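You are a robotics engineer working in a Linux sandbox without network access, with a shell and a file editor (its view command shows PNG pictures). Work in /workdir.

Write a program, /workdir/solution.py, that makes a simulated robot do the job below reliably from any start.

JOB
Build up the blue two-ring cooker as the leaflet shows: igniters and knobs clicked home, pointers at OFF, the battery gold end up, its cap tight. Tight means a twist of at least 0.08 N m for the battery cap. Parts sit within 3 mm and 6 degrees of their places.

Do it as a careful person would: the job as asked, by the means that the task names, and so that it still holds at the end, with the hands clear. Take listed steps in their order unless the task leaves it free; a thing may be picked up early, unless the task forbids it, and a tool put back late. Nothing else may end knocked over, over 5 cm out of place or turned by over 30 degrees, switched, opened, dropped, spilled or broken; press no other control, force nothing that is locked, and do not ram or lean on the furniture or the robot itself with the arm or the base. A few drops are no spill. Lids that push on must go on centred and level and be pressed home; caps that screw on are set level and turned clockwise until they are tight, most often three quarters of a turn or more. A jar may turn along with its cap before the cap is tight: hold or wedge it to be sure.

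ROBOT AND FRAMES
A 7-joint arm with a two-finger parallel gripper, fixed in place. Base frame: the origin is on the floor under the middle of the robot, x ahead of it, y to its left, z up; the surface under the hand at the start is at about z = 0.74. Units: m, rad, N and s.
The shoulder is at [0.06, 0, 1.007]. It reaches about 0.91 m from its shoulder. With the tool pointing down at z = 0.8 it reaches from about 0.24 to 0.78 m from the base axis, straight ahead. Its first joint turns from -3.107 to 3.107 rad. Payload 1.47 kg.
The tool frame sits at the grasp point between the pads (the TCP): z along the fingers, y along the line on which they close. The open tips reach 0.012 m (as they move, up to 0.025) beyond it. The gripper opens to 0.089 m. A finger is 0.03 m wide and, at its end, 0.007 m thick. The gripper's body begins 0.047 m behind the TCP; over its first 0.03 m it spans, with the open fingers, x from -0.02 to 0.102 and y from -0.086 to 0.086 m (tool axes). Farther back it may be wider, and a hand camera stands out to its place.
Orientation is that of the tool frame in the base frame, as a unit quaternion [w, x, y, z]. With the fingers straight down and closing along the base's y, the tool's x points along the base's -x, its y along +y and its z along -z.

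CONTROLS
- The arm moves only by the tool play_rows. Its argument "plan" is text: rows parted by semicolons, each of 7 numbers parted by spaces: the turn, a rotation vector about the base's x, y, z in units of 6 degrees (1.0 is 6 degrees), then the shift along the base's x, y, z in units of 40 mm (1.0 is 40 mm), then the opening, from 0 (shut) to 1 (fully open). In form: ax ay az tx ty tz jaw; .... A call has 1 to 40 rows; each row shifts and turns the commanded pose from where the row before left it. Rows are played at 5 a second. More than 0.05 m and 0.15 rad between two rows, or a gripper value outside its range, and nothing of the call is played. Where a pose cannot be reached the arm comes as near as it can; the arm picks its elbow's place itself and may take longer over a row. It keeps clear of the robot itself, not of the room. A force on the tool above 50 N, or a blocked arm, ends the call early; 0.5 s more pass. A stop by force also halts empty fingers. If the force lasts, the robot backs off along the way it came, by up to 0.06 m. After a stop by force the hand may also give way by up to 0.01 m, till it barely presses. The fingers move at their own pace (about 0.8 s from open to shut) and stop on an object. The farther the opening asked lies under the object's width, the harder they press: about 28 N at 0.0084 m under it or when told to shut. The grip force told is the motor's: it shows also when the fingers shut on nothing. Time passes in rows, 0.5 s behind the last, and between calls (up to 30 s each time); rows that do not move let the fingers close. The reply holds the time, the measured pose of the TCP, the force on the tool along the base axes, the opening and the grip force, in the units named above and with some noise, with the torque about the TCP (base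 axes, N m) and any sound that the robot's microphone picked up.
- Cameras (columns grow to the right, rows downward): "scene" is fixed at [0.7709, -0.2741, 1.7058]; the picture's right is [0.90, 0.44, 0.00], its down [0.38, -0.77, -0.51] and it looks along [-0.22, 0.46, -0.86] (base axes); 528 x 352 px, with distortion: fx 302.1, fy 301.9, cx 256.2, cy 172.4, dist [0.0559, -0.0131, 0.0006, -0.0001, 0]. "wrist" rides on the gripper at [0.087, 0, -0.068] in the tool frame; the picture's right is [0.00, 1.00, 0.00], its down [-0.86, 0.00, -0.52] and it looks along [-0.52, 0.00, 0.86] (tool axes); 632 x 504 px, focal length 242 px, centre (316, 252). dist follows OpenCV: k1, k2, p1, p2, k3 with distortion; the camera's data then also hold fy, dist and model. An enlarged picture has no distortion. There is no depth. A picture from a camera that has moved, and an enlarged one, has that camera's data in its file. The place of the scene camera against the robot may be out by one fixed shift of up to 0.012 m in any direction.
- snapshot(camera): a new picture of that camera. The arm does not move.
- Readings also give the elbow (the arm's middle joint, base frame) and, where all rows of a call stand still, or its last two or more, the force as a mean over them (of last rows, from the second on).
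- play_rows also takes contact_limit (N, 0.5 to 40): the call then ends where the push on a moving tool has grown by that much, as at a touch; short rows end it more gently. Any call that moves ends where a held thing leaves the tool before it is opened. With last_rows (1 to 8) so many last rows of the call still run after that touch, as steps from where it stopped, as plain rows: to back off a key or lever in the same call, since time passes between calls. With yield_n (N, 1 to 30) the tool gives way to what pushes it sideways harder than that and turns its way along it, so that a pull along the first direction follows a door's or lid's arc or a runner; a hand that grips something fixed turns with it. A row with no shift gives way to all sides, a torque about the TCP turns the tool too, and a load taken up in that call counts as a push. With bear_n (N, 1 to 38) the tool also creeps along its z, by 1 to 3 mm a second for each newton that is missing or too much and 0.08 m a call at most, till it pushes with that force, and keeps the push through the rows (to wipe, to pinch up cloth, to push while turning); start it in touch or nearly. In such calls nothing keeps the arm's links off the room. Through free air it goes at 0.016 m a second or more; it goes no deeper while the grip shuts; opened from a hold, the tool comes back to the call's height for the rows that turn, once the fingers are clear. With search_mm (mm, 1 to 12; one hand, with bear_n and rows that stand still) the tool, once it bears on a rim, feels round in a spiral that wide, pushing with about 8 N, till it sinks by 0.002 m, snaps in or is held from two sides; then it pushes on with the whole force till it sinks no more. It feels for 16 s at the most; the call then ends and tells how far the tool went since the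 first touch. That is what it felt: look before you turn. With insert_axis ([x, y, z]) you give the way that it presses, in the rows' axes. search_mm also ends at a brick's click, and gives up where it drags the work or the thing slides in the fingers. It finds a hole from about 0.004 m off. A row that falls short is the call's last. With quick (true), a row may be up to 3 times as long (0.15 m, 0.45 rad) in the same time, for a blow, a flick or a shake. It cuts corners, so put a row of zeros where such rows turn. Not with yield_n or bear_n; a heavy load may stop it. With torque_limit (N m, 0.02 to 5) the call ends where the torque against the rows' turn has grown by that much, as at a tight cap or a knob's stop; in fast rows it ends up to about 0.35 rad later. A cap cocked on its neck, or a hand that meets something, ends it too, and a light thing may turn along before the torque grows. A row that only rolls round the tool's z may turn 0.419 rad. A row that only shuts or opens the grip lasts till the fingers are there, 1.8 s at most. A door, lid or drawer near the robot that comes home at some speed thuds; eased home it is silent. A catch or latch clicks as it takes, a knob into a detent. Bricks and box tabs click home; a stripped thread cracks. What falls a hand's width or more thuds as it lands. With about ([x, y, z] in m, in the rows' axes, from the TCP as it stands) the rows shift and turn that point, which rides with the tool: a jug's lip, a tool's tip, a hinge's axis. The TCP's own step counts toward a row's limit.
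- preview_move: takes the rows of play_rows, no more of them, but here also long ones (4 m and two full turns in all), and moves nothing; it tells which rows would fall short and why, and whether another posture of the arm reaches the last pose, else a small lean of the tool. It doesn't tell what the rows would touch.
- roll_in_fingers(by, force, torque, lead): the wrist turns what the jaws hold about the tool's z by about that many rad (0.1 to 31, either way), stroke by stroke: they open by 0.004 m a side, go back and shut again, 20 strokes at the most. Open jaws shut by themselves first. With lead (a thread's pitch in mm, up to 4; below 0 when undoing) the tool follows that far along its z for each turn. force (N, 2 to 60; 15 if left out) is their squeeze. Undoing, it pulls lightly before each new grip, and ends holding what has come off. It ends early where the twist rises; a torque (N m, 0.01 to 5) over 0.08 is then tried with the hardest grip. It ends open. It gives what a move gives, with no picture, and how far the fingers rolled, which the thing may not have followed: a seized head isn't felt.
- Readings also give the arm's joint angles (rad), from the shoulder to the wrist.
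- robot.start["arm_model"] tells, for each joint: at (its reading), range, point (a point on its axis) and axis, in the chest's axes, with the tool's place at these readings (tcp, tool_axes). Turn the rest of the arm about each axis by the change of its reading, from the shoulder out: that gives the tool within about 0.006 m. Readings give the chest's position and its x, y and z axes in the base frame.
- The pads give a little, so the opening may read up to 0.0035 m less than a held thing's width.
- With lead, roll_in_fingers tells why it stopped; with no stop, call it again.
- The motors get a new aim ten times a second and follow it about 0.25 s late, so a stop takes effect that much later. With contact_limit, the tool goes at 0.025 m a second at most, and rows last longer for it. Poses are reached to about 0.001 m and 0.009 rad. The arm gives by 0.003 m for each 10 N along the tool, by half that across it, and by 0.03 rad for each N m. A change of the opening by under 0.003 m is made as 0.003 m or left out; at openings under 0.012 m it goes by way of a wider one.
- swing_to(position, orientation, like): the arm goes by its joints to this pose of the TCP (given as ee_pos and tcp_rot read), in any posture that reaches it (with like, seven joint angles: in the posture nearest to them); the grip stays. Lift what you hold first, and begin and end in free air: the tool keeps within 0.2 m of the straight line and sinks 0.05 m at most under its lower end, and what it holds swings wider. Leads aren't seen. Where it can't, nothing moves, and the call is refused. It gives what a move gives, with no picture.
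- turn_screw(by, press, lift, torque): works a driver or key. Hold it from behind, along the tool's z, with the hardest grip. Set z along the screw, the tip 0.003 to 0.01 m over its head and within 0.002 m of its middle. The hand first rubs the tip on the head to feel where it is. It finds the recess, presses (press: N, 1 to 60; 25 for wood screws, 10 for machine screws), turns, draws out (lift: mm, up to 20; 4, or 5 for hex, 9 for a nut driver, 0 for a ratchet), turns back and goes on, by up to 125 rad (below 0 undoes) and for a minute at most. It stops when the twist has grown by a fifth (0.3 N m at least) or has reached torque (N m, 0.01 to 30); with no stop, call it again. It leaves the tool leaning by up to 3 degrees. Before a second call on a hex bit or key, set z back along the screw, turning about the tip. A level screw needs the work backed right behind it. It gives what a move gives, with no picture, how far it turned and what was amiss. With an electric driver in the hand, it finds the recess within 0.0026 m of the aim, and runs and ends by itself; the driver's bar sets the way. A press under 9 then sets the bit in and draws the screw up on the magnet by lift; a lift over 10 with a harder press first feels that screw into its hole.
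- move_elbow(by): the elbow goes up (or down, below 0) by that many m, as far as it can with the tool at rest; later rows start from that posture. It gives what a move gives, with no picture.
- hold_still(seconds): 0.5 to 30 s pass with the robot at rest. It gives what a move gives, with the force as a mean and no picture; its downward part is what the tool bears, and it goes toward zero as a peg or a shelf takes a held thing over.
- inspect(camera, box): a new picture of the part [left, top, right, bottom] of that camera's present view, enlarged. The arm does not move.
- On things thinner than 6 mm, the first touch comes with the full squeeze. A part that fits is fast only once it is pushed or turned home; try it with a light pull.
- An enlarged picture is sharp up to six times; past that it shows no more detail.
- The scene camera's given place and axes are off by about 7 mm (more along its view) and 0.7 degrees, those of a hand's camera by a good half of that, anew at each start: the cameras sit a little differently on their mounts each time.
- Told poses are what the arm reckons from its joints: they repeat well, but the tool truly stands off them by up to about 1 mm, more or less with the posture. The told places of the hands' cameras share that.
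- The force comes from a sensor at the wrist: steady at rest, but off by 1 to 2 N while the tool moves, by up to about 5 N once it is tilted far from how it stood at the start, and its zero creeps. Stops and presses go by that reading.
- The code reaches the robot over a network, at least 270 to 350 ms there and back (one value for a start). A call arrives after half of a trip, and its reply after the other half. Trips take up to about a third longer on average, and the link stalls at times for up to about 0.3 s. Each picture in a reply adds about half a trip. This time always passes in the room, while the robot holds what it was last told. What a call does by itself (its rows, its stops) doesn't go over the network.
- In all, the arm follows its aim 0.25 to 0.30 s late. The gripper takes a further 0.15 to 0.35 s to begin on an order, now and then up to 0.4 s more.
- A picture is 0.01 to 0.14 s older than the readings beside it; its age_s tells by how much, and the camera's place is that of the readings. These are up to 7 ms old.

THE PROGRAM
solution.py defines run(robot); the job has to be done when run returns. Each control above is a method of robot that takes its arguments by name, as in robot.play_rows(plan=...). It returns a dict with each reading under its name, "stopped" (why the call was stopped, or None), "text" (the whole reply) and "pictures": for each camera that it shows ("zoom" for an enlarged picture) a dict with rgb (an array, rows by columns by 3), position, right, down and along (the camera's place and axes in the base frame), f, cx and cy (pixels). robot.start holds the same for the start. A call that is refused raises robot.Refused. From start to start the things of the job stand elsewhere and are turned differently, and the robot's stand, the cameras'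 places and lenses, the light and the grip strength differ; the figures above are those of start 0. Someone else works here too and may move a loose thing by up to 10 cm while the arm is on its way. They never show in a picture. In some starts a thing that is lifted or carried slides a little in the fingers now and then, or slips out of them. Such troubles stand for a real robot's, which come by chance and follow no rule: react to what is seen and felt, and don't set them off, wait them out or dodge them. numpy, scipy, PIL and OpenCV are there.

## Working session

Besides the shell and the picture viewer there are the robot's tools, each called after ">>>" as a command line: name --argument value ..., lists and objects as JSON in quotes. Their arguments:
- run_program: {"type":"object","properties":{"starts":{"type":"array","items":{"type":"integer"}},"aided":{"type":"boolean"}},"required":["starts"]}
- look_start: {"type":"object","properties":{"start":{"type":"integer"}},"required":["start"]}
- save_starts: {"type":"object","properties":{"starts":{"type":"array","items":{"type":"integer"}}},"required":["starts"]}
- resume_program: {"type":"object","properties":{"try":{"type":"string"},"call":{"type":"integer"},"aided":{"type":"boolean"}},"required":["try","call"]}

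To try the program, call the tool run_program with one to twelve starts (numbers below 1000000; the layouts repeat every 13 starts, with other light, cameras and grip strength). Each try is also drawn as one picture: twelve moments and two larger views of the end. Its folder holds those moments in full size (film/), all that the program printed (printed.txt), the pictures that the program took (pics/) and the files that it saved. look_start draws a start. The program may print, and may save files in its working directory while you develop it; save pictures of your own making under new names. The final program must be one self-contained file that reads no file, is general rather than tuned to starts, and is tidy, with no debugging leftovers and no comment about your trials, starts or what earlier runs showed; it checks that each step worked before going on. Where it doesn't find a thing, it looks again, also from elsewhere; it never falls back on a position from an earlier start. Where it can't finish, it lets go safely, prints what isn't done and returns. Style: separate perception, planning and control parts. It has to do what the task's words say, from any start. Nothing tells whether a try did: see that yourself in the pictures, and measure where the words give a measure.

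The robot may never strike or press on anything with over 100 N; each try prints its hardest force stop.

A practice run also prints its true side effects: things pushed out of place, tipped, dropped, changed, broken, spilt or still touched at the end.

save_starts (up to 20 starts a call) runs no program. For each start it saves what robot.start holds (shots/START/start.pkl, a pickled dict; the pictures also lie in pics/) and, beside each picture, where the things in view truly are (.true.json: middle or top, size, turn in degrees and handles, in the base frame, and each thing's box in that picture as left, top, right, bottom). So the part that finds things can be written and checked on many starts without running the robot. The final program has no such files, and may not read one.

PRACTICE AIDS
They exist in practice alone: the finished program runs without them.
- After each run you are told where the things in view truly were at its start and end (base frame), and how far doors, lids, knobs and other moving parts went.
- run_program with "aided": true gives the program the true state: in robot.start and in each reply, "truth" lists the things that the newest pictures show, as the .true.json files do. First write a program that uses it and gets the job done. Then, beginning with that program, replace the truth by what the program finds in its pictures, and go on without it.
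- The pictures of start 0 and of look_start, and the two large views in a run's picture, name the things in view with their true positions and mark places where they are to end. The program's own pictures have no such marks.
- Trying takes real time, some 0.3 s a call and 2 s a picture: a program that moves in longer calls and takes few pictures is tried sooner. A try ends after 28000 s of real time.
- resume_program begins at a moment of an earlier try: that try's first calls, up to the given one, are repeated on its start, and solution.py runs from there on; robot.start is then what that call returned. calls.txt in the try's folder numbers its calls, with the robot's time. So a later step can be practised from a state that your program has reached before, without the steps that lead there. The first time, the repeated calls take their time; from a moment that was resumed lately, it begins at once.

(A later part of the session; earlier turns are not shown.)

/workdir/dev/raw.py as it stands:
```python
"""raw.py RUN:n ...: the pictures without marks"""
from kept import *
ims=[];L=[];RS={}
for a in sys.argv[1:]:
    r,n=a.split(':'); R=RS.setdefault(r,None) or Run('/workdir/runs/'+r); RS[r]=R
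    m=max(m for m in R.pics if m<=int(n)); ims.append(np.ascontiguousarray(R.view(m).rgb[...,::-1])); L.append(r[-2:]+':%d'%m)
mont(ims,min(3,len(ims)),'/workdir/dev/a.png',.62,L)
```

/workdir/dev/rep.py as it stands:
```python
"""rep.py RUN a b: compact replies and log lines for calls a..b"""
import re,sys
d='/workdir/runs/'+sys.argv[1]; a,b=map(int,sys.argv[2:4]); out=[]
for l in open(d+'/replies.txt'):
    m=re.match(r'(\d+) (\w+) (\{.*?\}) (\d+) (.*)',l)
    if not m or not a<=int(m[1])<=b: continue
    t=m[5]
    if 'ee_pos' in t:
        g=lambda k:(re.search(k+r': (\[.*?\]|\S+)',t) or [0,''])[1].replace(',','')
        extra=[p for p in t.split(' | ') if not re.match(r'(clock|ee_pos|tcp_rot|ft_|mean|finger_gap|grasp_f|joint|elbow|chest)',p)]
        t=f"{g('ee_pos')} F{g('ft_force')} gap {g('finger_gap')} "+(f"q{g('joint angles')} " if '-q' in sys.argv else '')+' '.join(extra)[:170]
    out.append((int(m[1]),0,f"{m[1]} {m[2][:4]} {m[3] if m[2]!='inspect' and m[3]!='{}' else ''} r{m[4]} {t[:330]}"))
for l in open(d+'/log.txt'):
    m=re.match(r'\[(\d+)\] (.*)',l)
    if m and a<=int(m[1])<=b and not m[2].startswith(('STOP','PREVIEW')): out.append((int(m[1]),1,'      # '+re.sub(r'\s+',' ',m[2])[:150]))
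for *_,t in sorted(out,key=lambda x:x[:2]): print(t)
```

>>> run_program --starts '[65,66,67,68,69,70,71,72,73,74,76,77]' --aided true

```text
start 65: the program ran to its end; ended at 1591 s after 756 calls; force stops 0; side effects: none; picture: runs/021_start65/film.png
truly, at the start (base frame, m): mixing tube middle [0.127, 0.44, 0.751], turned 173.0 degrees; large burner crown middle [0.201, 0.455, 0.761], turned 47.0 degrees; large burner cap middle [0.292, 0.391, 0.759], turned -45.0 degrees; round pan support middle [0.386, 0.598, 0.777], turned -90.0 degrees; mixing tube middle [0.841, -0.112, 0.748], turned -134.0 degrees; small burner crown middle [0.707, -0.126, 0.761], turned 22.0 degrees; small burner cap middle [0.702, -0.019, 0.759], turned -45.0 degrees; round pan support middle [0.808, 0.059, 0.779], turned -45.0 degrees; igniter battery middle [0.378, 0.206, 0.777], turned -119.0 degrees; spark igniter middle [0.315, 0.333, 0.756], turned 117.0 degrees; control knob middle [0.271, 0.247, 0.759], turned 100.0 degrees; spark igniter middle [0.609, -0.073, 0.756], turned 20.0 degrees; control knob middle [0.516, 0.002, 0.759], turned -151.0 degrees; battery cap middle [0.474, 0.069, 0.766], turned -90.0 degrees
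truly, at the end (base frame, m): large burner crown middle [0.516, 0.324, 0.824], turned 47.0 degrees; large burner cap middle [0.516, 0.323, 0.834], turned -15.0 degrees; round pan support middle [0.516, 0.324, 0.831], turned -135.0 degrees; small burner crown middle [0.634, 0.205, 0.824], turned 21.0 degrees; small burner cap middle [0.634, 0.206, 0.834], turned -103.0 degrees; round pan support middle [0.634, 0.205, 0.831], turned -45.0 degrees; spark igniter middle [0.542, 0.297, 0.822], turned -19.0 degrees; control knob middle [0.43, 0.238, 0.816], turned -45.0 degrees; spark igniter middle [0.613, 0.226, 0.822], turned 135.0 degrees; control knob middle [0.549, 0.119, 0.816], turned -46.0 degrees; battery cap middle [0.493, 0.182, 0.824], turned 136.0 degrees; two-ring cooker body middle [0.556, 0.245, 0.786], turned -45.0 degrees; birch plywood board middle [0.534, 0.223, 0.753], turned -45.0 degrees; leaflet middle [0.81, 0.414, 0.873], turned -33.0 degrees
small burner cap: it slipped out of the fingers
BUILT

start 66: the program ran to its end; ended at 1533 s after 741 calls; force stops 0; side effects: none; picture: runs/021_start66/film.png
truly, at the start (base frame, m): mixing tube middle [0.419, 0.469, 0.763], turned 104.0 degrees; large burner crown middle [0.146, 0.447, 0.761], turned -64.0 degrees; large burner cap middle [0.257, 0.426, 0.759], turned -45.0 degrees; round pan support middle [0.273, 0.625, 0.778], turned -108.0 degrees; mixing tube middle [0.701, -0.105, 0.763], turned 59.0 degrees; small burner crown middle [0.663, -0.149, 0.755], turned 36.0 degrees; small burner cap middle [0.61, 0.031, 0.759], turned -9.0 degrees; round pan support middle [0.837, 0.132, 0.779], turned -96.0 degrees; igniter battery middle [0.342, 0.24, 0.777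], turned -2.0 degrees; spark igniter middle [0.233, 0.362, 0.756], turned 2.0 degrees; control knob middle [0.256, 0.281, 0.763], turned -3.0 degrees; spark igniter middle [0.518, 0.001, 0.744], turned -35.0 degrees; control knob middle [0.47, 0.047, 0.759], turned 147.0 degrees; battery cap middle [0.41, 0.069, 0.754], turned 145.0 degrees
truly, at the end (base frame, m): large burner crown middle [0.48, 0.358, 0.824], turned 177.0 degrees; large burner cap middle [0.48, 0.357, 0.834], turned -105.0 degrees; round pan support middle [0.481, 0.358, 0.831], turned -135.0 degrees; small burner crown middle [0.599, 0.24, 0.824], turned 157.0 degrees; small burner cap middle [0.599, 0.24, 0.834], turned -54.0 degrees; round pan support middle [0.6, 0.24, 0.831], turned -135.0 degrees; spark igniter middle [0.507, 0.332, 0.822], turned -142.0 degrees; control knob middle [0.395, 0.273, 0.816], turned -45.0 degrees; spark igniter middle [0.577, 0.261, 0.822], turned 106.0 degrees; control knob middle [0.513, 0.154, 0.816], turned -44.0 degrees; battery cap middle [0.458, 0.217, 0.824], turned -44.0 degrees; two-ring cooker body middle [0.52, 0.28, 0.786], turned -45.0 degrees; birch plywood board middle [0.499, 0.258, 0.753], turned -45.0 degrees; leaflet middle [0.705, 0.502, 0.873], turned -45.0 degrees
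left igniter: the fingers did not close on it as they should
BUILT

start 67: the program ran to its end; ended at 1434 s after 704 calls; force stops 0; side effects: none; picture: runs/021_start67/film.png
truly, at the start (base frame, m): mixing tube middle [0.211, 0.443, 0.763], turned -145.0 degrees; large burner crown middle [0.15, 0.534, 0.757], turned 10.0 degrees; large burner cap middle [0.292, 0.462, 0.759], turned -45.0 degrees; round pan support middle [0.387, 0.63, 0.779], turned -90.0 degrees; mixing tube middle [0.725, -0.081, 0.763], turned 124.0 degrees; small burner crown middle [0.744, 0.055, 0.761], turned -18.0 degrees; small burner cap middle [0.679, 0.013, 0.759], turned 78.0 degrees; round pan support middle [0.844, 0.124, 0.779], turned -137.0 degrees; igniter battery middle [0.429, 0.231, 0.777], turned 47.0 degrees; spark igniter middle [0.267, 0.318, 0.744], turned -102.0 degrees; control knob middle [0.33, 0.286, 0.763], turned -153.0 degrees; spark igniter middle [0.571, 0.013, 0.744], turned -78.0 degrees; control knob middle [0.513, 0.074, 0.758], turned -30.0 degrees; battery cap middle [0.462, 0.189, 0.766], turned 56.0 degrees
truly, at the end (base frame, m): large burner crown middle [0.516, 0.394, 0.824], turned -173.0 degrees; large burner cap middle [0.517, 0.394, 0.834], turned 90.0 degrees; round pan support middle [0.517, 0.394, 0.831], turned -135.0 degrees; small burner crown middle [0.635, 0.275, 0.824], turned 87.0 degrees; small burner cap middle [0.635, 0.275, 0.834], turned 64.0 degrees; round pan support middle [0.635, 0.275, 0.831], turned -135.0 degrees; spark igniter middle [0.542, 0.367, 0.822], turned 14.0 degrees; control knob middle [0.43, 0.308, 0.816], turned -44.0 degrees; spark igniter middle [0.613, 0.297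, 0.822], turned 172.0 degrees; control knob middle [0.549, 0.189, 0.816], turned -45.0 degrees; battery cap middle [0.493, 0.252, 0.824], turned 106.0 degrees; two-ring cooker body middle [0.556, 0.315, 0.786], turned -45.0 degrees; birch plywood board middle [0.534, 0.294, 0.753], turned -45.0 degrees; leaflet middle [0.784, 0.502, 0.873], turned -48.0 degrees
BUILT

start 68: the program ran to its end; ended at 1630 s after 779 calls; force stops 0; side effects: none; picture: runs/021_start68/film.png
truly, at the start (base frame, m): mixing tube middle [0.095, 0.421, 0.748], turned -133.0 degrees; large burner crown middle [0.369, 0.399, 0.761], turned -28.0 degrees; large burner cap middle [0.272, 0.343, 0.759], turned -45.0 degrees; round pan support middle [0.289, 0.553, 0.778], turned 1.0 degrees; mixing tube middle [0.772, -0.182, 0.748], turned -135.0 degrees; small burner crown middle [0.595, -0.134, 0.761], turned -109.0 degrees; small burner cap middle [0.629, -0.023, 0.759], turned -24.0 degrees; round pan support middle [0.813, 0.007, 0.779], turned 120.0 degrees; igniter battery middle [0.392, 0.121, 0.777], turned 76.0 degrees; spark igniter middle [0.217, 0.224, 0.744], turned 149.0 degrees; control knob middle [0.306, 0.14, 0.759], turned -117.0 degrees; spark igniter middle [0.546, -0.034, 0.756], turned 122.0 degrees; control knob middle [0.465, -0.004, 0.763], turned -130.0 degrees; battery cap middle [0.419, 0.082, 0.766], turned 112.0 degrees; two-ring cooker body middle [0.52, 0.209, 0.786], turned -45.0 degrees; birch plywood board middle [0.499, 0.187, 0.753], turned -45.0 degrees
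truly, at the end (base frame, m): large burner crown middle [0.48, 0.287, 0.824], turned -147.0 degrees; large burner cap middle [0.481, 0.286, 0.834], turned 30.0 degrees; round pan support middle [0.481, 0.287, 0.831], turned -45.0 degrees; small burner crown middle [0.599, 0.168, 0.824], turned -111.0 degrees; small burner cap middle [0.599, 0.169, 0.834], turned -39.0 degrees; round pan support middle [0.599, 0.168, 0.831], turned 45.0 degrees; spark igniter middle [0.507, 0.261, 0.822], turned -67.0 degrees; control knob middle [0.395, 0.202, 0.816], turned -44.0 degrees; spark igniter middle [0.578, 0.19, 0.822], turned 109.0 degrees; control knob middle [0.514, 0.083, 0.816], turned -42.0 degrees; battery cap middle [0.458, 0.146, 0.824], turned 116.0 degrees; two-ring cooker body middle [0.521, 0.209, 0.786], turned -45.0 degrees; birch plywood board middle [0.499, 0.187, 0.753], turned -45.0 degrees; leaflet middle [0.68, 0.464, 0.873], turned -47.0 degrees
BUILT

start 69: the program ran to its end; ended at 1604 s after 786 calls; force stops 0; side effects: none; picture: runs/021_start69/film.png
truly, at the start (base frame, m): mixing tube middle [0.314, 0.539, 0.763], turned 40.0 degrees; large burner crown middle [0.124, 0.484, 0.761], turned 40.0 degrees; large burner cap middle [0.281, 0.458, 0.759], turned 138.0 degrees; round pan support middle [0.197, 0.646, 0.779], turned 167.0 degrees; mixing tube middle [0.784, 0.037, 0.763], turned -34.0 degrees; small burner crown middle [0.643, -0.01, 0.761], turned 12.0 degrees; small burner cap middle [0.634, 0.098, 0.759], turned -70.0 degrees; round pan support middle [0.808, 0.188, 0.779], turned -146.0 degrees; igniter battery middle [0.361, 0.276, 0.777], turned -45.0 degrees; spark igniter middle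 [0.273, 0.386, 0.756], turned -8.0 degrees; control knob middle [0.301, 0.336, 0.763], turned -70.0 degrees; spark igniter middle [0.572, 0.13, 0.756], turned 116.0 degrees; control knob middle [0.506, 0.113, 0.763], turned -150.0 degrees; battery cap middle [0.468, 0.178, 0.766], turned -64.0 degrees; two-ring cooker body middle [0.52, 0.351, 0.786], turned -45.0 degrees; birch plywood board middle [0.499, 0.329, 0.753], turned -45.0 degrees
truly, at the end (base frame, m): large burner crown middle [0.481, 0.43, 0.824], turned 40.0 degrees; large burner cap middle [0.481, 0.431, 0.834], turned 154.0 degrees; round pan support middle [0.481, 0.43, 0.831], turned 135.0 degrees; small burner crown middle [0.6, 0.311, 0.824], turned 13.0 degrees; small burner cap middle [0.6, 0.312, 0.834], turned 66.0 degrees; round pan support middle [0.6, 0.311, 0.831], turned 135.0 degrees; spark igniter middle [0.507, 0.403, 0.822], turned -34.0 degrees; control knob middle [0.395, 0.344, 0.816], turned -45.0 degrees; spark igniter middle [0.578, 0.332, 0.822], turned 145.0 degrees; control knob middle [0.514, 0.225, 0.816], turned -46.0 degrees; battery cap middle [0.458, 0.288, 0.824], turned -42.0 degrees; two-ring cooker body middle [0.521, 0.351, 0.786], turned -45.0 degrees; birch plywood board middle [0.499, 0.329, 0.753], turned -45.0 degrees; leaflet middle [0.713, 0.584, 0.873], turned -41.0 degrees
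right igniter: it is no longer where it was
right igniter: it is no longer where it was
right igniter: it is no longer where it was
battery cap: the fingers met something on their way
battery cap: the fingers met something on their way
BUILT

start 70: the program ran to its end; ended at 1652 s after 806 calls; force stops 0; side effects: none; picture: runs/021_start70/film.png
truly, at the start (base frame, m): mixing tube middle [0.178, 0.578, 0.763], turned 25.0 degrees; large burner crown middle [0.115, 0.523, 0.761], turned 17.0 degrees; large burner cap middle [0.274, 0.485, 0.759], turned -57.0 degrees; round pan support middle [0.328, 0.677, 0.779], turned -104.0 degrees; mixing tube middle [0.419, 0.246, 0.763], turned -139.0 degrees; small burner crown middle [0.751, -0.018, 0.761], turned 138.0 degrees; small burner cap middle [0.7, 0.075, 0.759], turned 12.0 degrees; round pan support middle [0.849, 0.159, 0.779], turned -3.0 degrees; igniter battery middle [0.321, 0.237, 0.747], turned 137.0 degrees; spark igniter middle [0.294, 0.419, 0.756], turned 15.0 degrees; control knob middle [0.271, 0.357, 0.763], turned 101.0 degrees; spark igniter middle [0.55, 0.032, 0.744], turned 152.0 degrees; control knob middle [0.452, 0.132, 0.758], turned -119.0 degrees; battery cap middle [0.371, 0.183, 0.754], turned 123.0 degrees; two-ring cooker body middle [0.52, 0.351, 0.786], turned -45.0 degrees; birch plywood board middle [0.499, 0.329, 0.753], turned -45.0 degrees
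truly, at the end (base frame, m): large burner crown middle [0.481, 0.43, 0.824], turned -102.0 degrees; large burner cap middle [0.481, 0.429, 0.834], turned -143.0 degrees; round pan support middle [0.48, 0.429, 0.831], turned -135.0 degrees; small burner crown middle [0.599, 0.31, 0.824], turned 145.0 degrees; small burner cap middle [0.6, 0.31, 0.834], turned 117.0 degrees; round pan support middle [0.6, 0.31, 0.831], turned -45.0 degrees; control knob middle [0.395, 0.344, 0.816], turned -45.0 degrees; spark igniter middle [0.577, 0.332, 0.822], turned 156.0 degrees; control knob middle [0.514, 0.225, 0.816], turned -45.0 degrees; battery cap middle [0.458, 0.288, 0.824], turned -60.0 degrees; two-ring cooker body middle [0.521, 0.351, 0.786], turned -45.0 degrees; birch plywood board middle [0.499, 0.329, 0.753], turned -45.0 degrees; leaflet middle [0.718, 0.568, 0.873], turned -31.0 degrees
large burner cap: it slipped out of the fingers
BUILT

start 71: the program ran to its end; ended at 1643 s after 779 calls; force stops 0; side effects: none; picture: runs/021_start71/film.png
truly, at the start (base frame, m): mixing tube middle [0.266, 0.126, 0.751], turned -92.0 degrees; large burner crown middle [0.343, 0.332, 0.761], turned 6.0 degrees; large burner cap middle [0.383, 0.22, 0.759], turned -90.0 degrees; round pan support middle [0.517, 0.262, 0.779], turned 77.0 degrees; mixing tube middle [0.309, -0.432, 0.763], turned -113.0 degrees; small burner crown middle [0.304, -0.511, 0.755], turned -72.0 degrees; small burner cap middle [0.417, -0.349, 0.759], turned -94.0 degrees; round pan support middle [0.548, -0.43, 0.779], turned 72.0 degrees; igniter battery middle [0.244, -0.01, 0.747], turned -89.0 degrees; spark igniter middle [0.319, 0.202, 0.756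], turned 77.0 degrees; control knob middle [0.304, 0.048, 0.763], turned 31.0 degrees; spark igniter middle [0.351, -0.334, 0.756], turned -28.0 degrees; control knob middle [0.3, -0.215, 0.763], turned -65.0 degrees; battery cap middle [0.3, -0.13, 0.766], turned -90.0 degrees
truly, at the end (base frame, m): large burner crown middle [0.494, 0.013, 0.824], turned 6.0 degrees; large burner cap middle [0.494, 0.013, 0.834], turned -75.0 degrees; round pan support middle [0.494, 0.013, 0.831], turned 0.0 degrees; small burner crown middle [0.494, -0.155, 0.824], turned 78.0 degrees; small burner cap middle [0.494, -0.155, 0.834], turned 156.0 degrees; round pan support middle [0.493, -0.155, 0.831], turned 0.0 degrees; spark igniter middle [0.493, -0.024, 0.822], turned -69.0 degrees; control knob middle [0.372, 0.014, 0.816], turned -89.0 degrees; spark igniter middle [0.493, -0.124, 0.822], turned 101.0 degrees; control knob middle [0.372, -0.154, 0.816], turned -90.0 degrees; battery cap middle [0.377, -0.07, 0.824], turned -75.0 degrees; two-ring cooker body middle [0.466, -0.07, 0.786], turned -90.0 degrees; birch plywood board middle [0.435, -0.07, 0.753], turned -90.0 degrees; leaflet middle [0.726, -0.066, 0.873], turned -95.0 degrees
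small burner cap: it slipped out of the fingers
BUILT

start 72: the program ran to its end; ended at 1583 s after 760 calls; force stops 0; side effects: none; picture: runs/021_start72/film.png
truly, at the start (base frame, m): mixing tube middle [0.397, 0.443, 0.763], turned 134.0 degrees; large burner crown middle [0.236, 0.375, 0.761], turned 34.0 degrees; large burner cap middle [0.363, 0.391, 0.759], turned -45.0 degrees; round pan support middle [0.316, 0.557, 0.778], turned -1.0 degrees; mixing tube middle [0.557, 0.106, 0.763], turned -135.0 degrees; small burner crown middle [0.818, -0.165, 0.761], turned -145.0 degrees; small burner cap middle [0.752, 0.02, 0.759], turned 93.0 degrees; round pan support middle [0.942, -0.018, 0.779], turned 113.0 degrees; igniter battery middle [0.425, 0.217, 0.777], turned 40.0 degrees; spark igniter middle [0.335, 0.325, 0.756], turned 79.0 degrees; control knob middle [0.388, 0.317, 0.763], turned 127.0 degrees; spark igniter middle [0.621, -0.046, 0.744], turned 51.0 degrees; control knob middle [0.588, 0.016, 0.763], turned 105.0 degrees; battery cap middle [0.534, 0.071, 0.766], turned 31.0 degrees
truly, at the end (base frame, m): large burner crown middle [0.586, 0.323, 0.824], turned -86.0 degrees; large burner cap middle [0.587, 0.323, 0.834], turned -45.0 degrees; round pan support middle [0.587, 0.323, 0.831], turned -45.0 degrees; small burner crown middle [0.706, 0.205, 0.824], turned -160.0 degrees; small burner cap middle [0.706, 0.205, 0.834], turned 63.0 degrees; round pan support middle [0.706, 0.205, 0.831], turned -135.0 degrees; spark igniter middle [0.613, 0.297, 0.822], turned -58.0 degrees; control knob middle [0.501, 0.238, 0.816], turned -45.0 degrees; spark igniter middle [0.684, 0.226, 0.822],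 turned 38.0 degrees; control knob middle [0.62, 0.119, 0.816], turned -44.0 degrees; battery cap middle [0.564, 0.182, 0.824], turned 37.0 degrees; two-ring cooker body middle [0.627, 0.245, 0.786], turned -45.0 degrees; birch plywood board middle [0.605, 0.223, 0.753], turned -45.0 degrees; leaflet middle [0.801, 0.471, 0.873], turned -37.0 degrees
right pan support: it slipped out of the fingers
BUILT

start 73: the program ran to its end; ended at 1622 s after 786 calls; force stops 0; side effects: none; picture: runs/021_start73/film.png
truly, at the start (base frame, m): mixing tube middle [0.258, 0.17, 0.748], turned -45.0 degrees; large burner crown middle [0.088, 0.445, 0.761], turned -79.0 degrees; large burner cap middle [0.221, 0.391, 0.759], turned -45.0 degrees; round pan support middle [0.264, 0.548, 0.779], turned 137.0 degrees; mixing tube middle [0.62, 0.098, 0.763], turned 155.0 degrees; small burner crown middle [0.615, -0.134, 0.761], turned -29.0 degrees; small burner cap middle [0.617, 0.011, 0.759], turned 58.0 degrees; round pan support middle [0.804, -0.016, 0.779], turned -58.0 degrees; igniter battery middle [0.343, 0.146, 0.777], turned -49.0 degrees; spark igniter middle [0.168, 0.242, 0.745], turned -121.0 degrees; control knob middle [0.244, 0.235, 0.763], turned -27.0 degrees; spark igniter middle [0.556, -0.007, 0.756], turned 84.0 degrees; control knob middle [0.474, -0.029, 0.758], turned 68.0 degrees; battery cap middle [0.445, 0.031, 0.766], turned 131.0 degrees; two-ring cooker body middle [0.485, 0.245, 0.786], turned -45.0 degrees; birch plywood board middle [0.463, 0.223, 0.753], turned -45.0 degrees
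truly, at the end (base frame, m): large burner crown middle [0.446, 0.324, 0.824], turned 162.0 degrees; large burner cap middle [0.446, 0.324, 0.834], turned 120.0 degrees; round pan support middle [0.446, 0.324, 0.831], turned 135.0 degrees; small burner crown middle [0.564, 0.205, 0.824], turned -29.0 degrees; small burner cap middle [0.564, 0.205, 0.834], turned -46.0 degrees; round pan support middle [0.565, 0.205, 0.831], turned -135.0 degrees; spark igniter middle [0.472, 0.297, 0.822], turned 13.0 degrees; control knob middle [0.36, 0.238, 0.816], turned -46.0 degrees; spark igniter middle [0.542, 0.226, 0.822], turned 116.0 degrees; control knob middle [0.478, 0.119, 0.816], turned -43.0 degrees; battery cap middle [0.423, 0.182, 0.824], turned -47.0 degrees; two-ring cooker body middle [0.485, 0.245, 0.786], turned -45.0 degrees; birch plywood board middle [0.463, 0.223, 0.753], turned -45.0 degrees; leaflet middle [0.655, 0.48, 0.873], turned -55.0 degrees
BUILT

start 74: the program ran to its end; ended at 1592 s after 794 calls; force stops 0; side effects: none; picture: runs/021_start74/film.png
truly, at the start (base frame, m): mixing tube middle [0.168, 0.404, 0.763], turned -126.0 degrees; large burner crown middle [0.238, 0.489, 0.761], turned 47.0 degrees; large burner cap middle [0.288, 0.398, 0.759], turned 21.0 degrees; round pan support middle [0.34, 0.629, 0.777], turned -9.0 degrees; mixing tube middle [0.578, -0.074, 0.748], turned 132.0 degrees; small burner crown middle [0.652, -0.112, 0.761], turned -72.0 degrees; small burner cap middle [0.617, 0.024, 0.759], turned -63.0 degrees; round pan support middle [0.723, 0.109, 0.779], turned 44.0 degrees; igniter battery middle [0.361, 0.205, 0.777], turned -45.0 degrees; spark igniter middle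 [0.242, 0.268, 0.744], turned -139.0 degrees; control knob middle [0.333, 0.24, 0.763], turned 114.0 degrees; spark igniter middle [0.552, 0.017, 0.756], turned 139.0 degrees; control knob middle [0.518, 0.056, 0.763], turned -57.0 degrees; battery cap middle [0.445, 0.12, 0.766], turned -45.0 degrees; two-ring cooker body middle [0.52, 0.28, 0.786], turned -45.0 degrees; birch plywood board middle [0.499, 0.258, 0.753], turned -45.0 degrees
truly, at the end (base frame, m): large burner crown middle [0.481, 0.359, 0.824], turned 47.0 degrees; large burner cap middle [0.482, 0.359, 0.834], turned 155.0 degrees; round pan support middle [0.481, 0.359, 0.831], turned -45.0 degrees; small burner crown middle [0.6, 0.241, 0.824], turned 21.0 degrees; small burner cap middle [0.6, 0.241, 0.834], turned 147.0 degrees; round pan support middle [0.6, 0.241, 0.831], turned 45.0 degrees; spark igniter middle [0.507, 0.332, 0.822], turned 101.0 degrees; control knob middle [0.395, 0.273, 0.816], turned -44.0 degrees; spark igniter middle [0.578, 0.262, 0.822], turned 121.0 degrees; control knob middle [0.514, 0.154, 0.816], turned -43.0 degrees; battery cap middle [0.458, 0.217, 0.824], turned -29.0 degrees; two-ring cooker body middle [0.521, 0.28, 0.786], turned -45.0 degrees; birch plywood board middle [0.499, 0.258, 0.753], turned -45.0 degrees; leaflet middle [0.765, 0.447, 0.873], turned -47.0 degrees
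BUILT

start 76: the program ran to its end; ended at 898 s after 425 calls; force stops 0; side effects: none; picture: runs/021_start76/film.png
truly, at the start (base frame, m): mixing tube middle [0.552, 0.065, 0.763], turned -61.0 degrees; large burner crown middle [0.312, 0.222, 0.756], turned 84.0 degrees; large burner cap middle [0.433, 0.12, 0.759], turned -90.0 degrees; round pan support middle [0.6, 0.198, 0.779], turned 146.0 degrees; mixing tube middle [0.491, -0.508, 0.763], turned -35.0 degrees; small burner crown middle [0.492, -0.611, 0.755], turned 141.0 degrees; small burner cap middle [0.429, -0.505, 0.759], turned 40.0 degrees; round pan support middle [0.637, -0.544, 0.777], turned 24.0 degrees; igniter battery middle [0.333, -0.152, 0.777], turned -144.0 degrees; spark igniter middle [0.376, 0.032, 0.756], turned 37.0 degrees; control knob middle [0.334, -0.001, 0.763], turned 109.0 degrees; spark igniter middle [0.397, -0.417, 0.756], turned -83.0 degrees; control knob middle [0.339, -0.363, 0.763], turned -93.0 degrees; battery cap middle [0.35, -0.23, 0.766], turned -90.0 degrees; two-ring cooker body middle [0.516, -0.17, 0.786], turned -90.0 degrees; birch plywood board middle [0.485, -0.17, 0.753], turned -90.0 degrees
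truly, at the end (base frame, m): round pan support middle [0.6, 0.198, 0.779], turned 146.0 degrees; mixing tube middle [0.491, -0.508, 0.763], turned -35.0 degrees; small burner crown middle [0.492, -0.611, 0.755], turned 141.0 degrees; small burner cap middle [0.429, -0.505, 0.759], turned 40.0 degrees; round pan support middle [0.637, -0.544, 0.777], turned 24.0 degrees; igniter battery middle [0.333, -0.152, 0.777], turned -144.0 degrees; spark igniter middle [0.376, 0.032, 0.756], turned 37.0 degrees; control knob middle [0.334, -0.001, 0.763], turned 109.0 degrees; spark igniter middle [0.397, -0.417, 0.756], turned -83.0 degrees; control knob middle [0.339, -0.363, 0.763], turned -93.0 degrees; battery cap middle [0.35, -0.23, 0.766], turned -90.0 degrees; pepper pot middle [0.455, -0.855, 0.773], turned -90.0 degrees
^^^^^^^^^
  File "solution.py", line 1853, in find
    raise Stuck(f"the {part.kind.name} was not found")
<run_path>.Stuck: the igniter was not found

start 77: the program ran to its end; ended at 1568 s after 744 calls; force stops 0; side effects: none; picture: runs/021_start77/film.png
truly, at the start (base frame, m): mixing tube middle [0.387, 0.362, 0.763], turned 24.0 degrees; large burner crown middle [0.246, 0.383, 0.761], turned -71.0 degrees; large burner cap middle [0.327, 0.426, 0.759], turned -45.0 degrees; round pan support middle [0.4, 0.585, 0.779], turned 62.0 degrees; mixing tube middle [0.598, 0.056, 0.763], turned 142.0 degrees; small burner crown middle [0.81, -0.076, 0.761], turned 45.0 degrees; small burner cap middle [0.736, -0.033, 0.759], turned -33.0 degrees; round pan support middle [0.899, 0.1, 0.779], turned -95.0 degrees; igniter battery middle [0.395, 0.218, 0.777], turned 179.0 degrees; spark igniter middle [0.307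, 0.342, 0.756], turned -21.0 degrees; control knob middle [0.338, 0.284, 0.763], turned 30.0 degrees; spark igniter middle [0.632, -0.06, 0.744], turned -56.0 degrees; control knob middle [0.585, 0.002, 0.758], turned 70.0 degrees; battery cap middle [0.537, 0.099, 0.766], turned 12.0 degrees
truly, at the end (base frame, m): large burner crown middle [0.552, 0.358, 0.824], turned -70.0 degrees; large burner cap middle [0.552, 0.357, 0.834], turned -46.0 degrees; round pan support middle [0.552, 0.358, 0.831], turned 45.0 degrees; small burner crown middle [0.671, 0.239, 0.824], turned 45.0 degrees; small burner cap middle [0.671, 0.239, 0.834], turned -124.0 degrees; round pan support middle [0.671, 0.239, 0.831], turned -45.0 degrees; spark igniter middle [0.578, 0.332, 0.822], turned -48.0 degrees; control knob middle [0.466, 0.272, 0.816], turned -44.0 degrees; spark igniter middle [0.649, 0.261, 0.822], turned 168.0 degrees; control knob middle [0.585, 0.154, 0.816], turned -44.0 degrees; battery cap middle [0.529, 0.217, 0.824], turned 14.0 degrees; two-ring cooker body middle [0.592, 0.28, 0.786], turned -45.0 degrees; birch plywood board middle [0.569, 0.258, 0.753], turned -45.0 degrees; leaflet middle [0.774, 0.508, 0.873], turned -45.0 degrees
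small crown: the arm does not get there
right pan support: the fingers met something on their way
right pan support: the fingers met something on their way
BUILT
```

```bash
cd /workdir; cut -c1-190 runs/021_start76/log.txt | head -50
```

```text
[1] swing
[35] calibrated 11 33 [-4.4  3.4 -1.9] [ 421.9 -170.2  804.8]
[65] ===== 0 left igniter clock 129.0
[71] measure igniter e 0.08 c 0.21 moved [-0.6  0.8 -0.8] <est-true [-107.2  240.3   -7.3] tilt 130/90>
[79] measure igniter e 0.05 c 0.13 moved [ 0.8 -0.2 -0.7] <est-true [-105.9  239.6   -7.4] tilt 122/90>
[89] search igniter ['0.23/0.00', '0.11/0.24', '0.17/0.03', '0.23/0.00', '0.13/0.57'] <est-true [-82.6 390.9 -16.9] tilt 75/90>
[89] search igniter ['0.19/0.21', '0.09/0.40', '0.11/0.40', '0.24/0.07', '0.23/0.00'] <est-true [-63.7 160.1  -9.5] tilt 85/90>
[125] search igniter ['0.23/0.45', '0.27/0.40', '0.21/0.40', '0.17/0.40', '0.21/0.40'] <est-true [-126.9 -146.2  -11.8] tilt 105/90>
[131] measure igniter e 0.18 c 0.00 moved [ 6.   4.6 -3.4] <est-true [-119.3 -140.   -15.9] tilt 81/90>
[137] measure igniter e 0.17 c 0.40 moved [-3.4  0.1  3.7] <est-true [232.3 -41.1  51.5] tilt 92/90>
[143] measure igniter e 0.04 c 0.40 moved [ 0.7  0.4 -0.8] <est-true [ 69.  158.4  55.2] tilt 83/90>
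[143] search igniter ['0.26/0.34', '0.23/0.54', '0.21/0.40', '0.15/0.89', '0.17/0.40'] <est-true [-44.5 -36.   22.3] tilt 92/90>
[149] measure igniter e 0.26 c 0.20 moved [ 0.8 -0.4 -2.1] <est-true [-43.7 -36.2  20.1] tilt 87/90>
[155] measure igniter e 0.23 c 0.32 moved [-0.8 -0.5 -8.5] <est-true [243.2 -45.7  -4.7] tilt 89/90>
[161] measure pan support e 0.64 c 0.84 moved [-0.1  0.   0.7] <est-true [-0.7  0.   1.9] tilt 0/0>
[167] measure pan support e 0.69 c 0.77 moved [-0.3 -0.2  0.1] <est-true [ 0.2 -0.5  1.5] tilt 8/8>
[173] measure large burner cap e 0.73 c 0.92 moved [0.2 0.3 1.3] <est-true [-0.6 -0.1  1.6] tilt 0/0>
[179] measure small burner cap e 0.76 c 0.94 moved [-0.6  0.2  0.8] <est-true [-0.  -0.3  1.3] tilt 0/0>
[185] measure large crown e 0.68 c 0.96 moved [ 0.2 -0.5 -0. ] <est-true [-0.8 -0.8  0.9] tilt 23/23>
[191] measure small crown e 0.66 c 0.78 moved [-0.6  0.1  0.7] <est-true [-0.3 -0.6  1.2] tilt 36/36>
[197] measure battery cap e 0.65 c 0.83 moved [-0.2  0.1  1.1] <est-true [-0.2 -0.2  0.8] tilt 0/0>
[203] measure knob e 0.61 c 0.96 moved [0.2 0.  0.8] <est-true [-0.1 -0.   0.5] tilt 1/0>
[209] measure knob e 0.65 c 1.00 moved [0.2 0.2 0.2] <est-true [ 0.2 -0.2  1.2] tilt 0/0>
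[215] measure battery e 0.75 c 0.88 moved [-0.3  0.2  0.7] <est-true [-0.3  0.   1.1] tilt 0/0>
[221] measure mixing tube e 0.76 c 0.85 moved [0.5 0.3 1.2] <est-true [-0.6 -0.   1.3] tilt 0/0>
[227] measure mixing tube e 0.77 c 0.84 moved [-0.5  0.4  0.5] <est-true [-0.1  0.3  1. ] tilt 0/0>
[233] measure igniter e 0.48 c 0.65 moved [0.5 0.3 0.9] <est-true [-0.3  0.2  1.6] tilt 90/90>
[249] swing
[273] search igniter ['0.24/0.40', '0.25/0.32', '0.14/0.40', '0.20/0.23', '0.14/0.40'] <est-true [ 27.  188.4  46.6] tilt 80/90>
[279] measure igniter e 0.10 c 0.40 moved [-1.   0.   0.3] <est-true [ 25.8 188.5  47. ] tilt 83/90>
[285] measure igniter e 0.05 c 0.06 moved [ 0.  -0.3 -2.2] <est-true [-111.9  -47.4    1.7] tilt 111/90>
[291] measure igniter e 0.17 c 0.40 moved [ -5.4 -12.6 -62.4] <est-true [225.8  82.3  -3.1] tilt 6/90>
[291] search igniter ['0.45/0.59', '0.42/0.60', '0.26/0.94', '0.24/0.40', '0.26/0.40'] <est-true [ 303.8 -143.8   -5.8] tilt 94/90>
[327] search igniter ['0.20/0.49', '0.19/0.40', '0.18/0.48', '0.15/0.58', '0.13/0.40'] <est-true [215.   71.3  53.1] tilt 91/90>
[333] measure igniter e 0.14 c 0.21 moved [-0.2  2.  -2.3] <est-true [214.8  73.2  50.7] tilt 85/90>
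[339] measure igniter e 0.07 c 0.40 moved [ 1.1  0.8 -0.5] <est-true [  27.6 -200.9   50.6] tilt 99/90>
[345] measure igniter e 0.18 c 0.00 moved [ 6.8 -8.7 -4. ] <est-true [-119.4  -42.8  -15.5] tilt 80/90>
[345] search igniter ['0.19/0.90', '0.18/0.91', '0.20/0.88', '0.30/0.40', '0.19/0.40'] <est-true [-39.8 198.2  22.9] tilt 99/90>
[351] measure igniter e 0.08 c 0.16 moved [ 0.3  1.  -0.4] <est-true [-39.6 199.3  22.5] tilt 99/90>
[357] measure igniter e 0.03 c 0.12 moved [1.1 0.4 0.8] <est-true [-55.  176.4  10.9] tilt 94/90>
[393] search igniter ['0.18/0.62', '0.21/0.40', '0.14/0.40', '0.20/0.37', '0.13/0.40'] <est-true [ -97.7 -199.7   -4.7] tilt 5/90>
[399] measure igniter e 0.09 c 0.42 moved [-0.3  2.   0.6] <est-true [ -98.  -197.7   -4.1] tilt 4/90>
[405] measure igniter e 0.17 c 0.40 moved [-0.2 -2.4  1. ] <est-true [225.8  93.4  51.2] tilt 89/90>
[411] measure igniter e 0.12 c 0.00 moved [-0.1 -0.1  0.8] <est-true [-117.2  144.1  -10.7] tilt 97/90>
[411] search igniter ['0.24/0.98', '0.18/0.89', '0.17/0.96', '0.16/0.50', '0.14/0.40'] <est-true [ 101.3 -199.4   10.9] tilt 86/90>
[417] measure igniter e 0.04 c 0.40 moved [ -4.3 -10.4 -29.3] <est-true [  95.4 -207.9  -18. ] tilt 104/90>
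[423] measure igniter e 0.10 c 1.00 moved [ -2.   -1.3 -13. ] <est-true [  86.2 -199.8  -12. ] tilt 72/90>
[423] Traceback (most recent call last):
  File "solution.py", line 2271, in run
    job.build(); print('BUILT')
```

```bash
cd /workdir; grep -n "PRINT" -B4 -A2 runs/021_start69/log.txt | cut -c1-170 | head -60; echo; grep -n "PRINT" -B5 -A3 runs/021_start77/log.txt | cut -c1-200 | head -40; echo; grep -n "PRINT left" -B5 -A6 runs/021_start66/log.txt | cut -c1-170
```

```text
29-[144] ===== 1 right igniter clock 289.1
30-[150] measure igniter e 0.51 c 0.78 moved [-0.4 -0.1 -0. ] <est-true [-0.2  1.2  0. ] tilt 90/90>
31-[150] move rest cost 7.3 w 26 tilt 0
32-[154] hover e 0.26 shift [ 0.2  0.  -0. ] <est-true [0.  1.2 0. ] tilt 90/90>
33:[154] PRINT right igniter: it is no longer where it was
34-[162] measure igniter e 0.52 c 0.70 moved [-0.   0.2  0.2] <est-true [-0.2  1.4  0.3] tilt 90/90>
35-[162] move rest cost 7.3 w 26 tilt 0
36-[166] hover e 0.21 shift [ 0.3 -0.4  0. ] <est-true [0.1 1.1 0.3] tilt 90/90>
37:[166] PRINT right igniter: it is no longer where it was
38-[174] measure igniter e 0.51 c 0.73 moved [ 0.1 -0.1 -0.2] <est-true [-0.1  1.3  0. ] tilt 90/90>
39-[174] move rest cost 7.3 w 26 tilt 0
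40-[178] hover e 0.02 shift [ 0.1  0.1 -0. ] <est-true [-0.   1.4  0. ] tilt 90/90>
41:[178] PRINT right igniter: it is no longer where it was
42-[186] measure igniter e 0.50 c 0.75 moved [0.  0.2 0.4] <est-true [-0.1  1.5  0.4] tilt 90/90>
43-[186] move rest cost 7.3 w 26 tilt 0
--
168-[556] move seat cost 0.1 w 29 tilt 0
169-[560] swing
170-[564] hover e 0.62 shift [ 0.2  0.1 -0. ] <est-true [ 0.4  0.9 -0.3] tilt 0/0>
171-[566] at grasp [  1.3   0.6 -10.4] [ 0.  -0.1  0.2]
172:[567] PRINT battery cap: the fingers met something on their way
173-[575] measure battery cap e 0.68 c 0.81 moved [-0.1  0.  -0.4] <est-true [ 0.2  0.9 -0.7] tilt 0/0>
174-[575] move seat cost 0.4 w 29 tilt 0
175-[580] hover e 0.63 shift [ 0.1  0.1 -0. ] <est-true [ 0.3  1.  -0.7] tilt 0/0>
176-[582] at grasp [ -0.4  -0.  -10.8] [-0.7  0.   1.5]
177:[583] PRINT battery cap: the fingers met something on their way
178-[591] measure battery cap e 0.68 c 0.75 moved [ 0.1 -0.1 -0.1] <est-true [ 0.2  0.8 -0.8] tilt 0/0>
179-[591] move seat cost 1.1 w 29 tilt 0
--
241-[778] misfit 1.6 -0.9 0.1 [-0.1  1.5 -0.9]
242-[778] ===== 9 right pan support clock 1579.1
243-[784] measure pan support e 0.67 c 0.86 moved [ 0.   0.3 -0.6] <est-true [-0.1  1.1  0.4] tilt 0/0>
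244-[784] misfit 1.0 -0.9 0.4 [ 0.   1.  -0.9]
245:[784] PRINT BUILT
246-[786] cpu 226.82

81-[317] misfit 0.5 0.2 0.6 [0.4 0.3 0.2]
82-[317] ===== 5 small crown clock 633.6
83-[323] measure small crown e 0.71 c 0.93 moved [ 0.3 -0.2  0.3] <est-true [0.3 0.2 0.5] tilt 0/0>
84-[323] move seat cost 0.3 w 44 tilt 8
85-[324] PREVIEW would fall short: row 4 (row 4: the arm is stretched; short by 0.005 m and 0.035 rad; another posture of the arm reaches the last pose)
86:[324] PRINT small crown: the arm does not get there
87-[332] measure small crown e 0.68 c 0.69 moved [-0.3 -0.  -0. ] <est-true [0.  0.1 0.5] tilt 0/0>
88-[332] move seat cost 0.3 w 44 tilt 7
89-[336] hover e 0.62 shift [ 0.1  0.2 -0. ] <est-true [0.1 0.4 0.5] tilt 0/0>
--
131-[464] ===== 9 right pan support clock 912.9
132-[470] measure pan support e 0.70 c 0.80 moved [0.2 0.2 0.2] <est-true [ 0.4 -0.2  1.2] tilt 0/0>
133-[470] move seat cost 0.3 w 6 tilt 23
134-[474] hover e 0.71 shift [-0.1 -0.2 -0. ] <est-true [ 0.3 -0.4  1.2] tilt 0/0>
135-[477] at grasp [-1.5 -2.  -2.1] [-0.2  0.1  0. ]
136:[478] PRINT right pan support: the fingers met something on their way
137-[486] measure pan support e 0.70 c 0.79 moved [-0.1 -0.2  0.3] <est-true [ 0.3 -0.4  1.5] tilt 0/0>
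138-[486] move seat cost 0.3 w 6 tilt 23
139-[490] hover e 0.70 shift [-0.4  0.2 -0.1] <est-true [-0.1 -0.2  1.4] tilt 0/0>
140-[493] at grasp [ 1.3  1.2 -3.6] [0.  0.  0.1]
141:[494] PRINT right pan support: the fingers met something on their way
142-[502] measure pan support e 0.69 c 0.83 moved [-0.1  0.  -0.1] <est-true [ 0.2 -0.4  1.3] tilt 0/0>
143-[502] move seat cost 0.5 w 6 tilt 38
144-[506] hover e 0.71 shift [ 0.4 -0.1 -0. ] <est-true [ 0.6 -0.5  1.3] tilt 0/0>
--
226-[736] measure pan support e 0.62 c 0.94 moved [ 0.1 -0.1  0.4] <est-true [-0.5 -0.5  1.3] tilt 0/0>
227-[736] misfit 0.9 -0.3 0.4 [ 0.8 -0.2 -0.3]
228-[736] ===== 9 right pan support clock 1541.4
229-[742] measure pan support e 0.65 c 0.99 moved [ 0.4 -0.1 -0. ] <est-true [-0.1 -0.1  1. ] tilt 0/0>
230-[742] misfit 1.1 -0.6 0.3 [ 1.1  0.1 -0.6]
231:[742] PRINT BUILT
232-[744] cpu 236.15

4-[71] measure igniter e 0.51 c 0.77 moved [-0.2  0.  -0. ] <est-true [-0.5 -0.4  0.3] tilt 90/90>
5-[71] move rest cost 5.1 w 9 tilt 0
6-[75] hover e 0.57 shift [-0.2 -0.2  0. ] <est-true [-0.6 -0.6  0.3] tilt 90/90>
7-[78] at grasp [-0.6  0.  -0.7] [-0.4 -0.2  0.2]
8-[79] gripped gap 0.0 of 9.1 [-0.5 -0.3  0.2]
9:[79] PRINT left igniter: the fingers did not close on it as they should
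10-[87] measure igniter e 0.03 c 0.01 moved [-0.1  0.1 -0.2] <est-true [96.5 -8.3 11.1] tilt 90/90>
11-[94] measure igniter e 0.02 c 0.00 moved [-0.  -0.7  0.7] <est-true [96.4 -9.1 11.9] tilt 86/90>
12-[103] search igniter ['0.59/0.40', '0.43/0.99', '0.48/0.40', '0.19/0.72', '0.21/0.40'] <est-true [245.7 -82.5  60.9] tilt 82/90>
13-[109] measure igniter e 0.09 c 0.40 moved [ 0.6 -1.6 -1.9] <est-true [246.2 -84.1  59. ] tilt 81/90>
14-[115] measure igniter e 0.55 c 1.00 moved [-0.7 -0.1 -1.5] <est-true [-0.2 -0.  -0.8] tilt 89/90>
15-[115] move seat cost 6.0 w 9 tilt 52
```

```bash
cd /workdir; python3 dev/rep.py runs/021_start69 565 567 | cut -c1-420; python3 dev/rep.py runs/021_start69 581 582 | cut -c1-420; python3 dev/rep.py runs/021_start77 475 477 | cut -c1-420;  python3 dev/rep.py runs/021_start77 491 493 | cut -c1-420; sed -n 43,50p runs/021_start69/log.txt | cut -c1-150; cd dev; cat show.py sp.py; python3 raw.py 021_start69:154 021_start69:178 021_start69:564 021_start69:580 021_start69:150 021_start69:147
```

```text
[186] move rest cost 7.3 w 26 tilt 0
[190] hover e 0.27 shift [ 0.2 -0.2  0. ] <est-true [0.1 1.3 0.4] tilt 90/90>
[193] at grasp [ 0.4  0.3 -0.2] [-0.3 -0.1  0.2]
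[194] gripped gap 25.5 of 25.7 [-0.2  0.   0.1]
[199] hold e 0.64 shift [-0.  -0.2  0.2] turn [-0.2 -0.  -0.1] <est-true [-0.3  0.8 -0.2] tilt 90/90>
[203] set down [-0.6  0.1 -0.4] [0.  0.  0.2]
[211] measure igniter e 0.58 c 0.40 moved [ 0.6  0.3 -0.2] <est-true [0.3 0.2 0.2] tilt 90/90>
[211] move seat cost 2.2 w 9 tilt 67
"""show.py run n [n...]: pictures at or before these calls, with the found outline where one was kept."""
from kept import *
R=Run('/workdir/runs/'+sys.argv[1]); ims=[];L=[]
for n in map(int,sys.argv[2:]):
    m=max(m for m in R.pics if m<=n); v=R.view(m); im=np.ascontiguousarray(v.rgb[...,::-1])
    ks=[k for k in R.kept if 'found' in k and (k['n']==m or (k['tag']=='measure' and k['n']==min([x for x in R.pics if x>m] or [0])))]
    if ks: draw(v,KINDS[ks[0]['kind']].shape,ks[0]['found'],im)
    ims.append(im); L.append(m)
mont(ims,min(3,len(ims)),'/workdir/dev/a.png',.62,L)
"""sp.py RUN n x y z [half]: crops around a cooker-frame point (mm) in the pictures of the search kept at n (or the 10 before n)"""
from kept import *
R=Run('/workdir/runs/'+sys.argv[1]); n=int(sys.argv[2]); p=apply(R.st['cooker'],np.array(sys.argv[3:6],float)*MM); half=float(sys.argv[6])*MM if len(sys.argv)>6 else .05
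k=[k for k in R.kept if k['tag']=='search' and k['n']==n]; ims=[];L=[]
for m in [m for m in sorted(R.pics) if m<=n][-(k[0]['count'] if k else 10):]:
    v=R.view(m); q=v.project(p)
    if v.holds(q[None])[0]:
        h=half/v.pixel_size(p); s=150/h; im=cv2.warpAffine(v.rgb[...,::-1],np.array([[s,0,150-s*q[0]],[0,s,150-s*q[1]]]),(300,300),flags=cv2.INTER_CUBIC); ims.append(im); L.append(m)
mont(ims,min(4,len(ims)),'/workdir/dev/a.png',1,L)Traceback (most recent call last):
  File "/workdir/dev/rep.py", line 4, in <module>
    for l in open(d+'/replies.txt'):
             ~~~~^^^^^^^^^^^^^^^^^^
FileNotFoundError: [Errno 2] No such file or directory: '/workdir/runs/runs/021_start69/replies.txt'
Traceback (most recent call last):
  File "/workdir/dev/rep.py", line 4, in <module>
    for l in open(d+'/replies.txt'):
             ~~~~^^^^^^^^^^^^^^^^^^
FileNotFoundError: [Errno 2] No such file or directory: '/workdir/runs/runs/021_start69/replies.txt'
Traceback (most recent call last):
  File "/workdir/dev/rep.py", line 4, in <module>
    for l in open(d+'/replies.txt'):
             ~~~~^^^^^^^^^^^^^^^^^^
FileNotFoundError: [Errno 2] No such file or directory: '/workdir/runs/runs/021_start77/replies.txt'
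Traceback (most recent call last):
  File "/workdir/dev/rep.py", line 4, in <module>
    for l in open(d+'/replies.txt'):
             ~~~~^^^^^^^^^^^^^^^^^^
FileNotFoundError: [Errno 2] No such file or directory: '/workdir/runs/runs/021_start77/replies.txt'
```

View /workdir/dev/a.png

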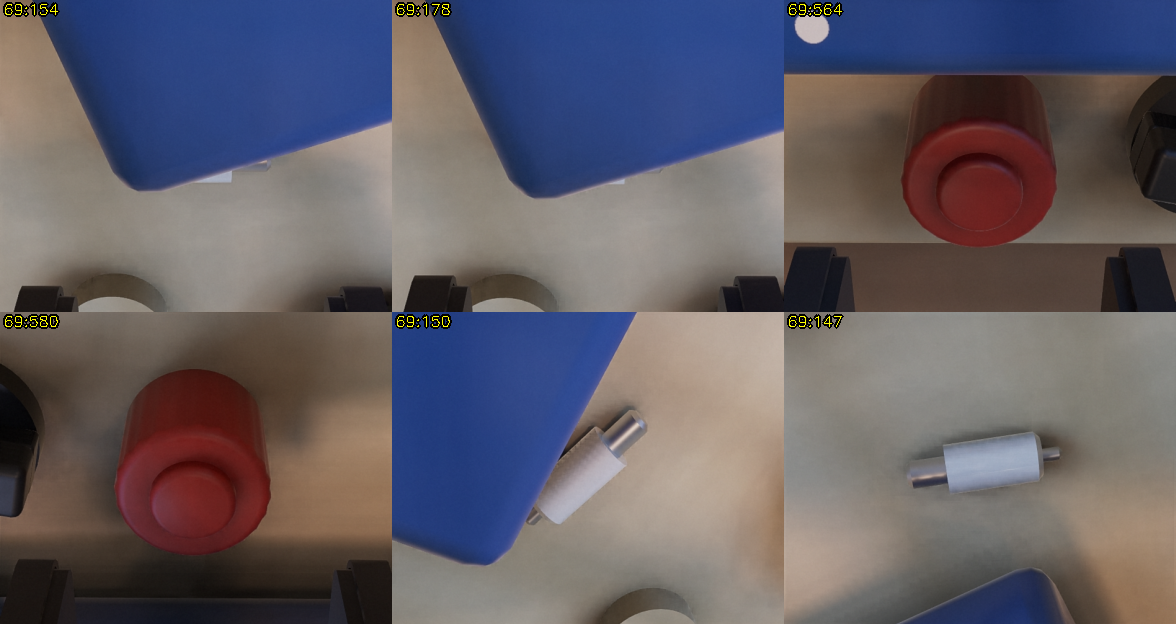

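```bash
cd /workdir; python3 dev/rep.py 021_start69 563 567 | cut -c1-420; python3 dev/rep.py 021_start69 581 582 | cut -c1-420; sed -n 179,186p runs/021_start69/log.txt | cut -c1-150; python3 dev/rep.py 021_start77 473 477 | cut -c1-420;  python3 dev/rep.py 021_start77 491 493 | cut -c1-420; cd dev; python3 sp.py 021_start76 125 -200 -46 -47 0 2>/dev/null; python3 sp.py 021_start76 65 -200 -46 -47 60
```

```text
563 prev  r1 every row is in reach
564 insp  r1 5.64 times; it has an f, cx and cy of its own
      # hover e 0.62 shift [ 0.2 0.1 -0. ] <est-true [ 0.4 0.9 -0.3] tilt 0/0>
565 play  r2 [0.4677 0.1788 0.8356] F[0.1 -0.1 -0.2] gap 0.0357 
566 play {'contact_limit': 4.0} r11 [0.4697 0.1794 0.7904] F[0.1 -0.2 0.0] gap 0.0357 stopped in row 11: the force on the tool changed by as much as was asked; the commanded pose now lies on the row's line, as far along as the tool got
      # at grasp [ 1.3 0.6 -10.4] [ 0. -0.1 0.2]
567 play  r6 [0.4683 0.1788 0.8348] F[-0.2 -0.2 -0.3] gap 0.0357 
      # PRINT battery cap: the fingers met something on their way
581 play  r2 [0.4666 0.1797 0.8364] F[-0.1 -0.1 -0.4] gap 0.0363 
582 play {'contact_limit': 4.0} r11 [0.4684 0.1792 0.7904] F[-0.8 -0.1 1.1] gap 0.0363 stopped in row 11: the force on the tool changed by as much as was asked; the commanded pose now lies on the row's line, as far along as the tool got
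      # at grasp [ -0.4 -0. -10.8] [-0.7 0. 1.5]
[591] move seat cost 1.1 w 29 tilt 0
[595] hover e 0.63 shift [-0.   0.3 -0. ] <est-true [ 0.2  1.1 -0.8] tilt 0/0>
[598] at grasp [-0.3  0.   0.1] [-0.1  0.2  0.1]
[599] gripped gap 29.7 of 29.2 [-0.2  0.2  0.2]
[604] hold e 0.55 shift [ 0.3 -0.   0.4] turn [-0.1  0.9  0. ] <est-true [ 0.6  1.7 -1.4] tilt 1/0>
[604] fixture [-0.1 -0.3 -0. ]
[611] lowered [0.2 0.2 2.8] lift 0.0 [-0.1  0.2 -0.2]
[612]    rolled 7.99 None 0.04
473 prev  r1 every row is in reach
474 insp  r1 1.98 times; it has an f, cx and cy of its own
      # hover e 0.71 shift [-0.1 -0.2 -0. ] <est-true [ 0.3 -0.4 1.2] tilt 0/0>
475 play  r2 [0.84 0.0501 0.8626] F[-1.0 0.9 -1.0] gap 0.0125 
476 play {'contact_limit': 4.0} r11 [0.8534 0.0607 0.8193] F[-1.1 0.8 -1.0] gap 0.0125 
477 play {'contact_limit': 3.0} r8 [0.8539 0.0635 0.8134] F[-1.2 1.0 -1.0] gap 0.0125 
      # at grasp [-1.5 -2. -2.1] [-0.2 0.1 0. ]
491 play  r2 [0.8395 0.0511 0.8646] F[-1.1 0.7 -1.2] gap 0.0132 
492 play {'contact_limit': 4.0} r11 [0.8538 0.0627 0.8189] F[-1.3 0.7 -1.1] gap 0.0132 
493 play {'contact_limit': 3.0} r7 [0.8537 0.0629 0.8151] F[-1.1 0.7 -1.1] gap 0.0132 out of reach, approached as far as the arm can: row 5 (row 5: the arm is stretched; short by 0.003 m and 0.0 rad)
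      # at grasp [ 1.3 1.2 -3.6] [0. 0. 0.1]
```

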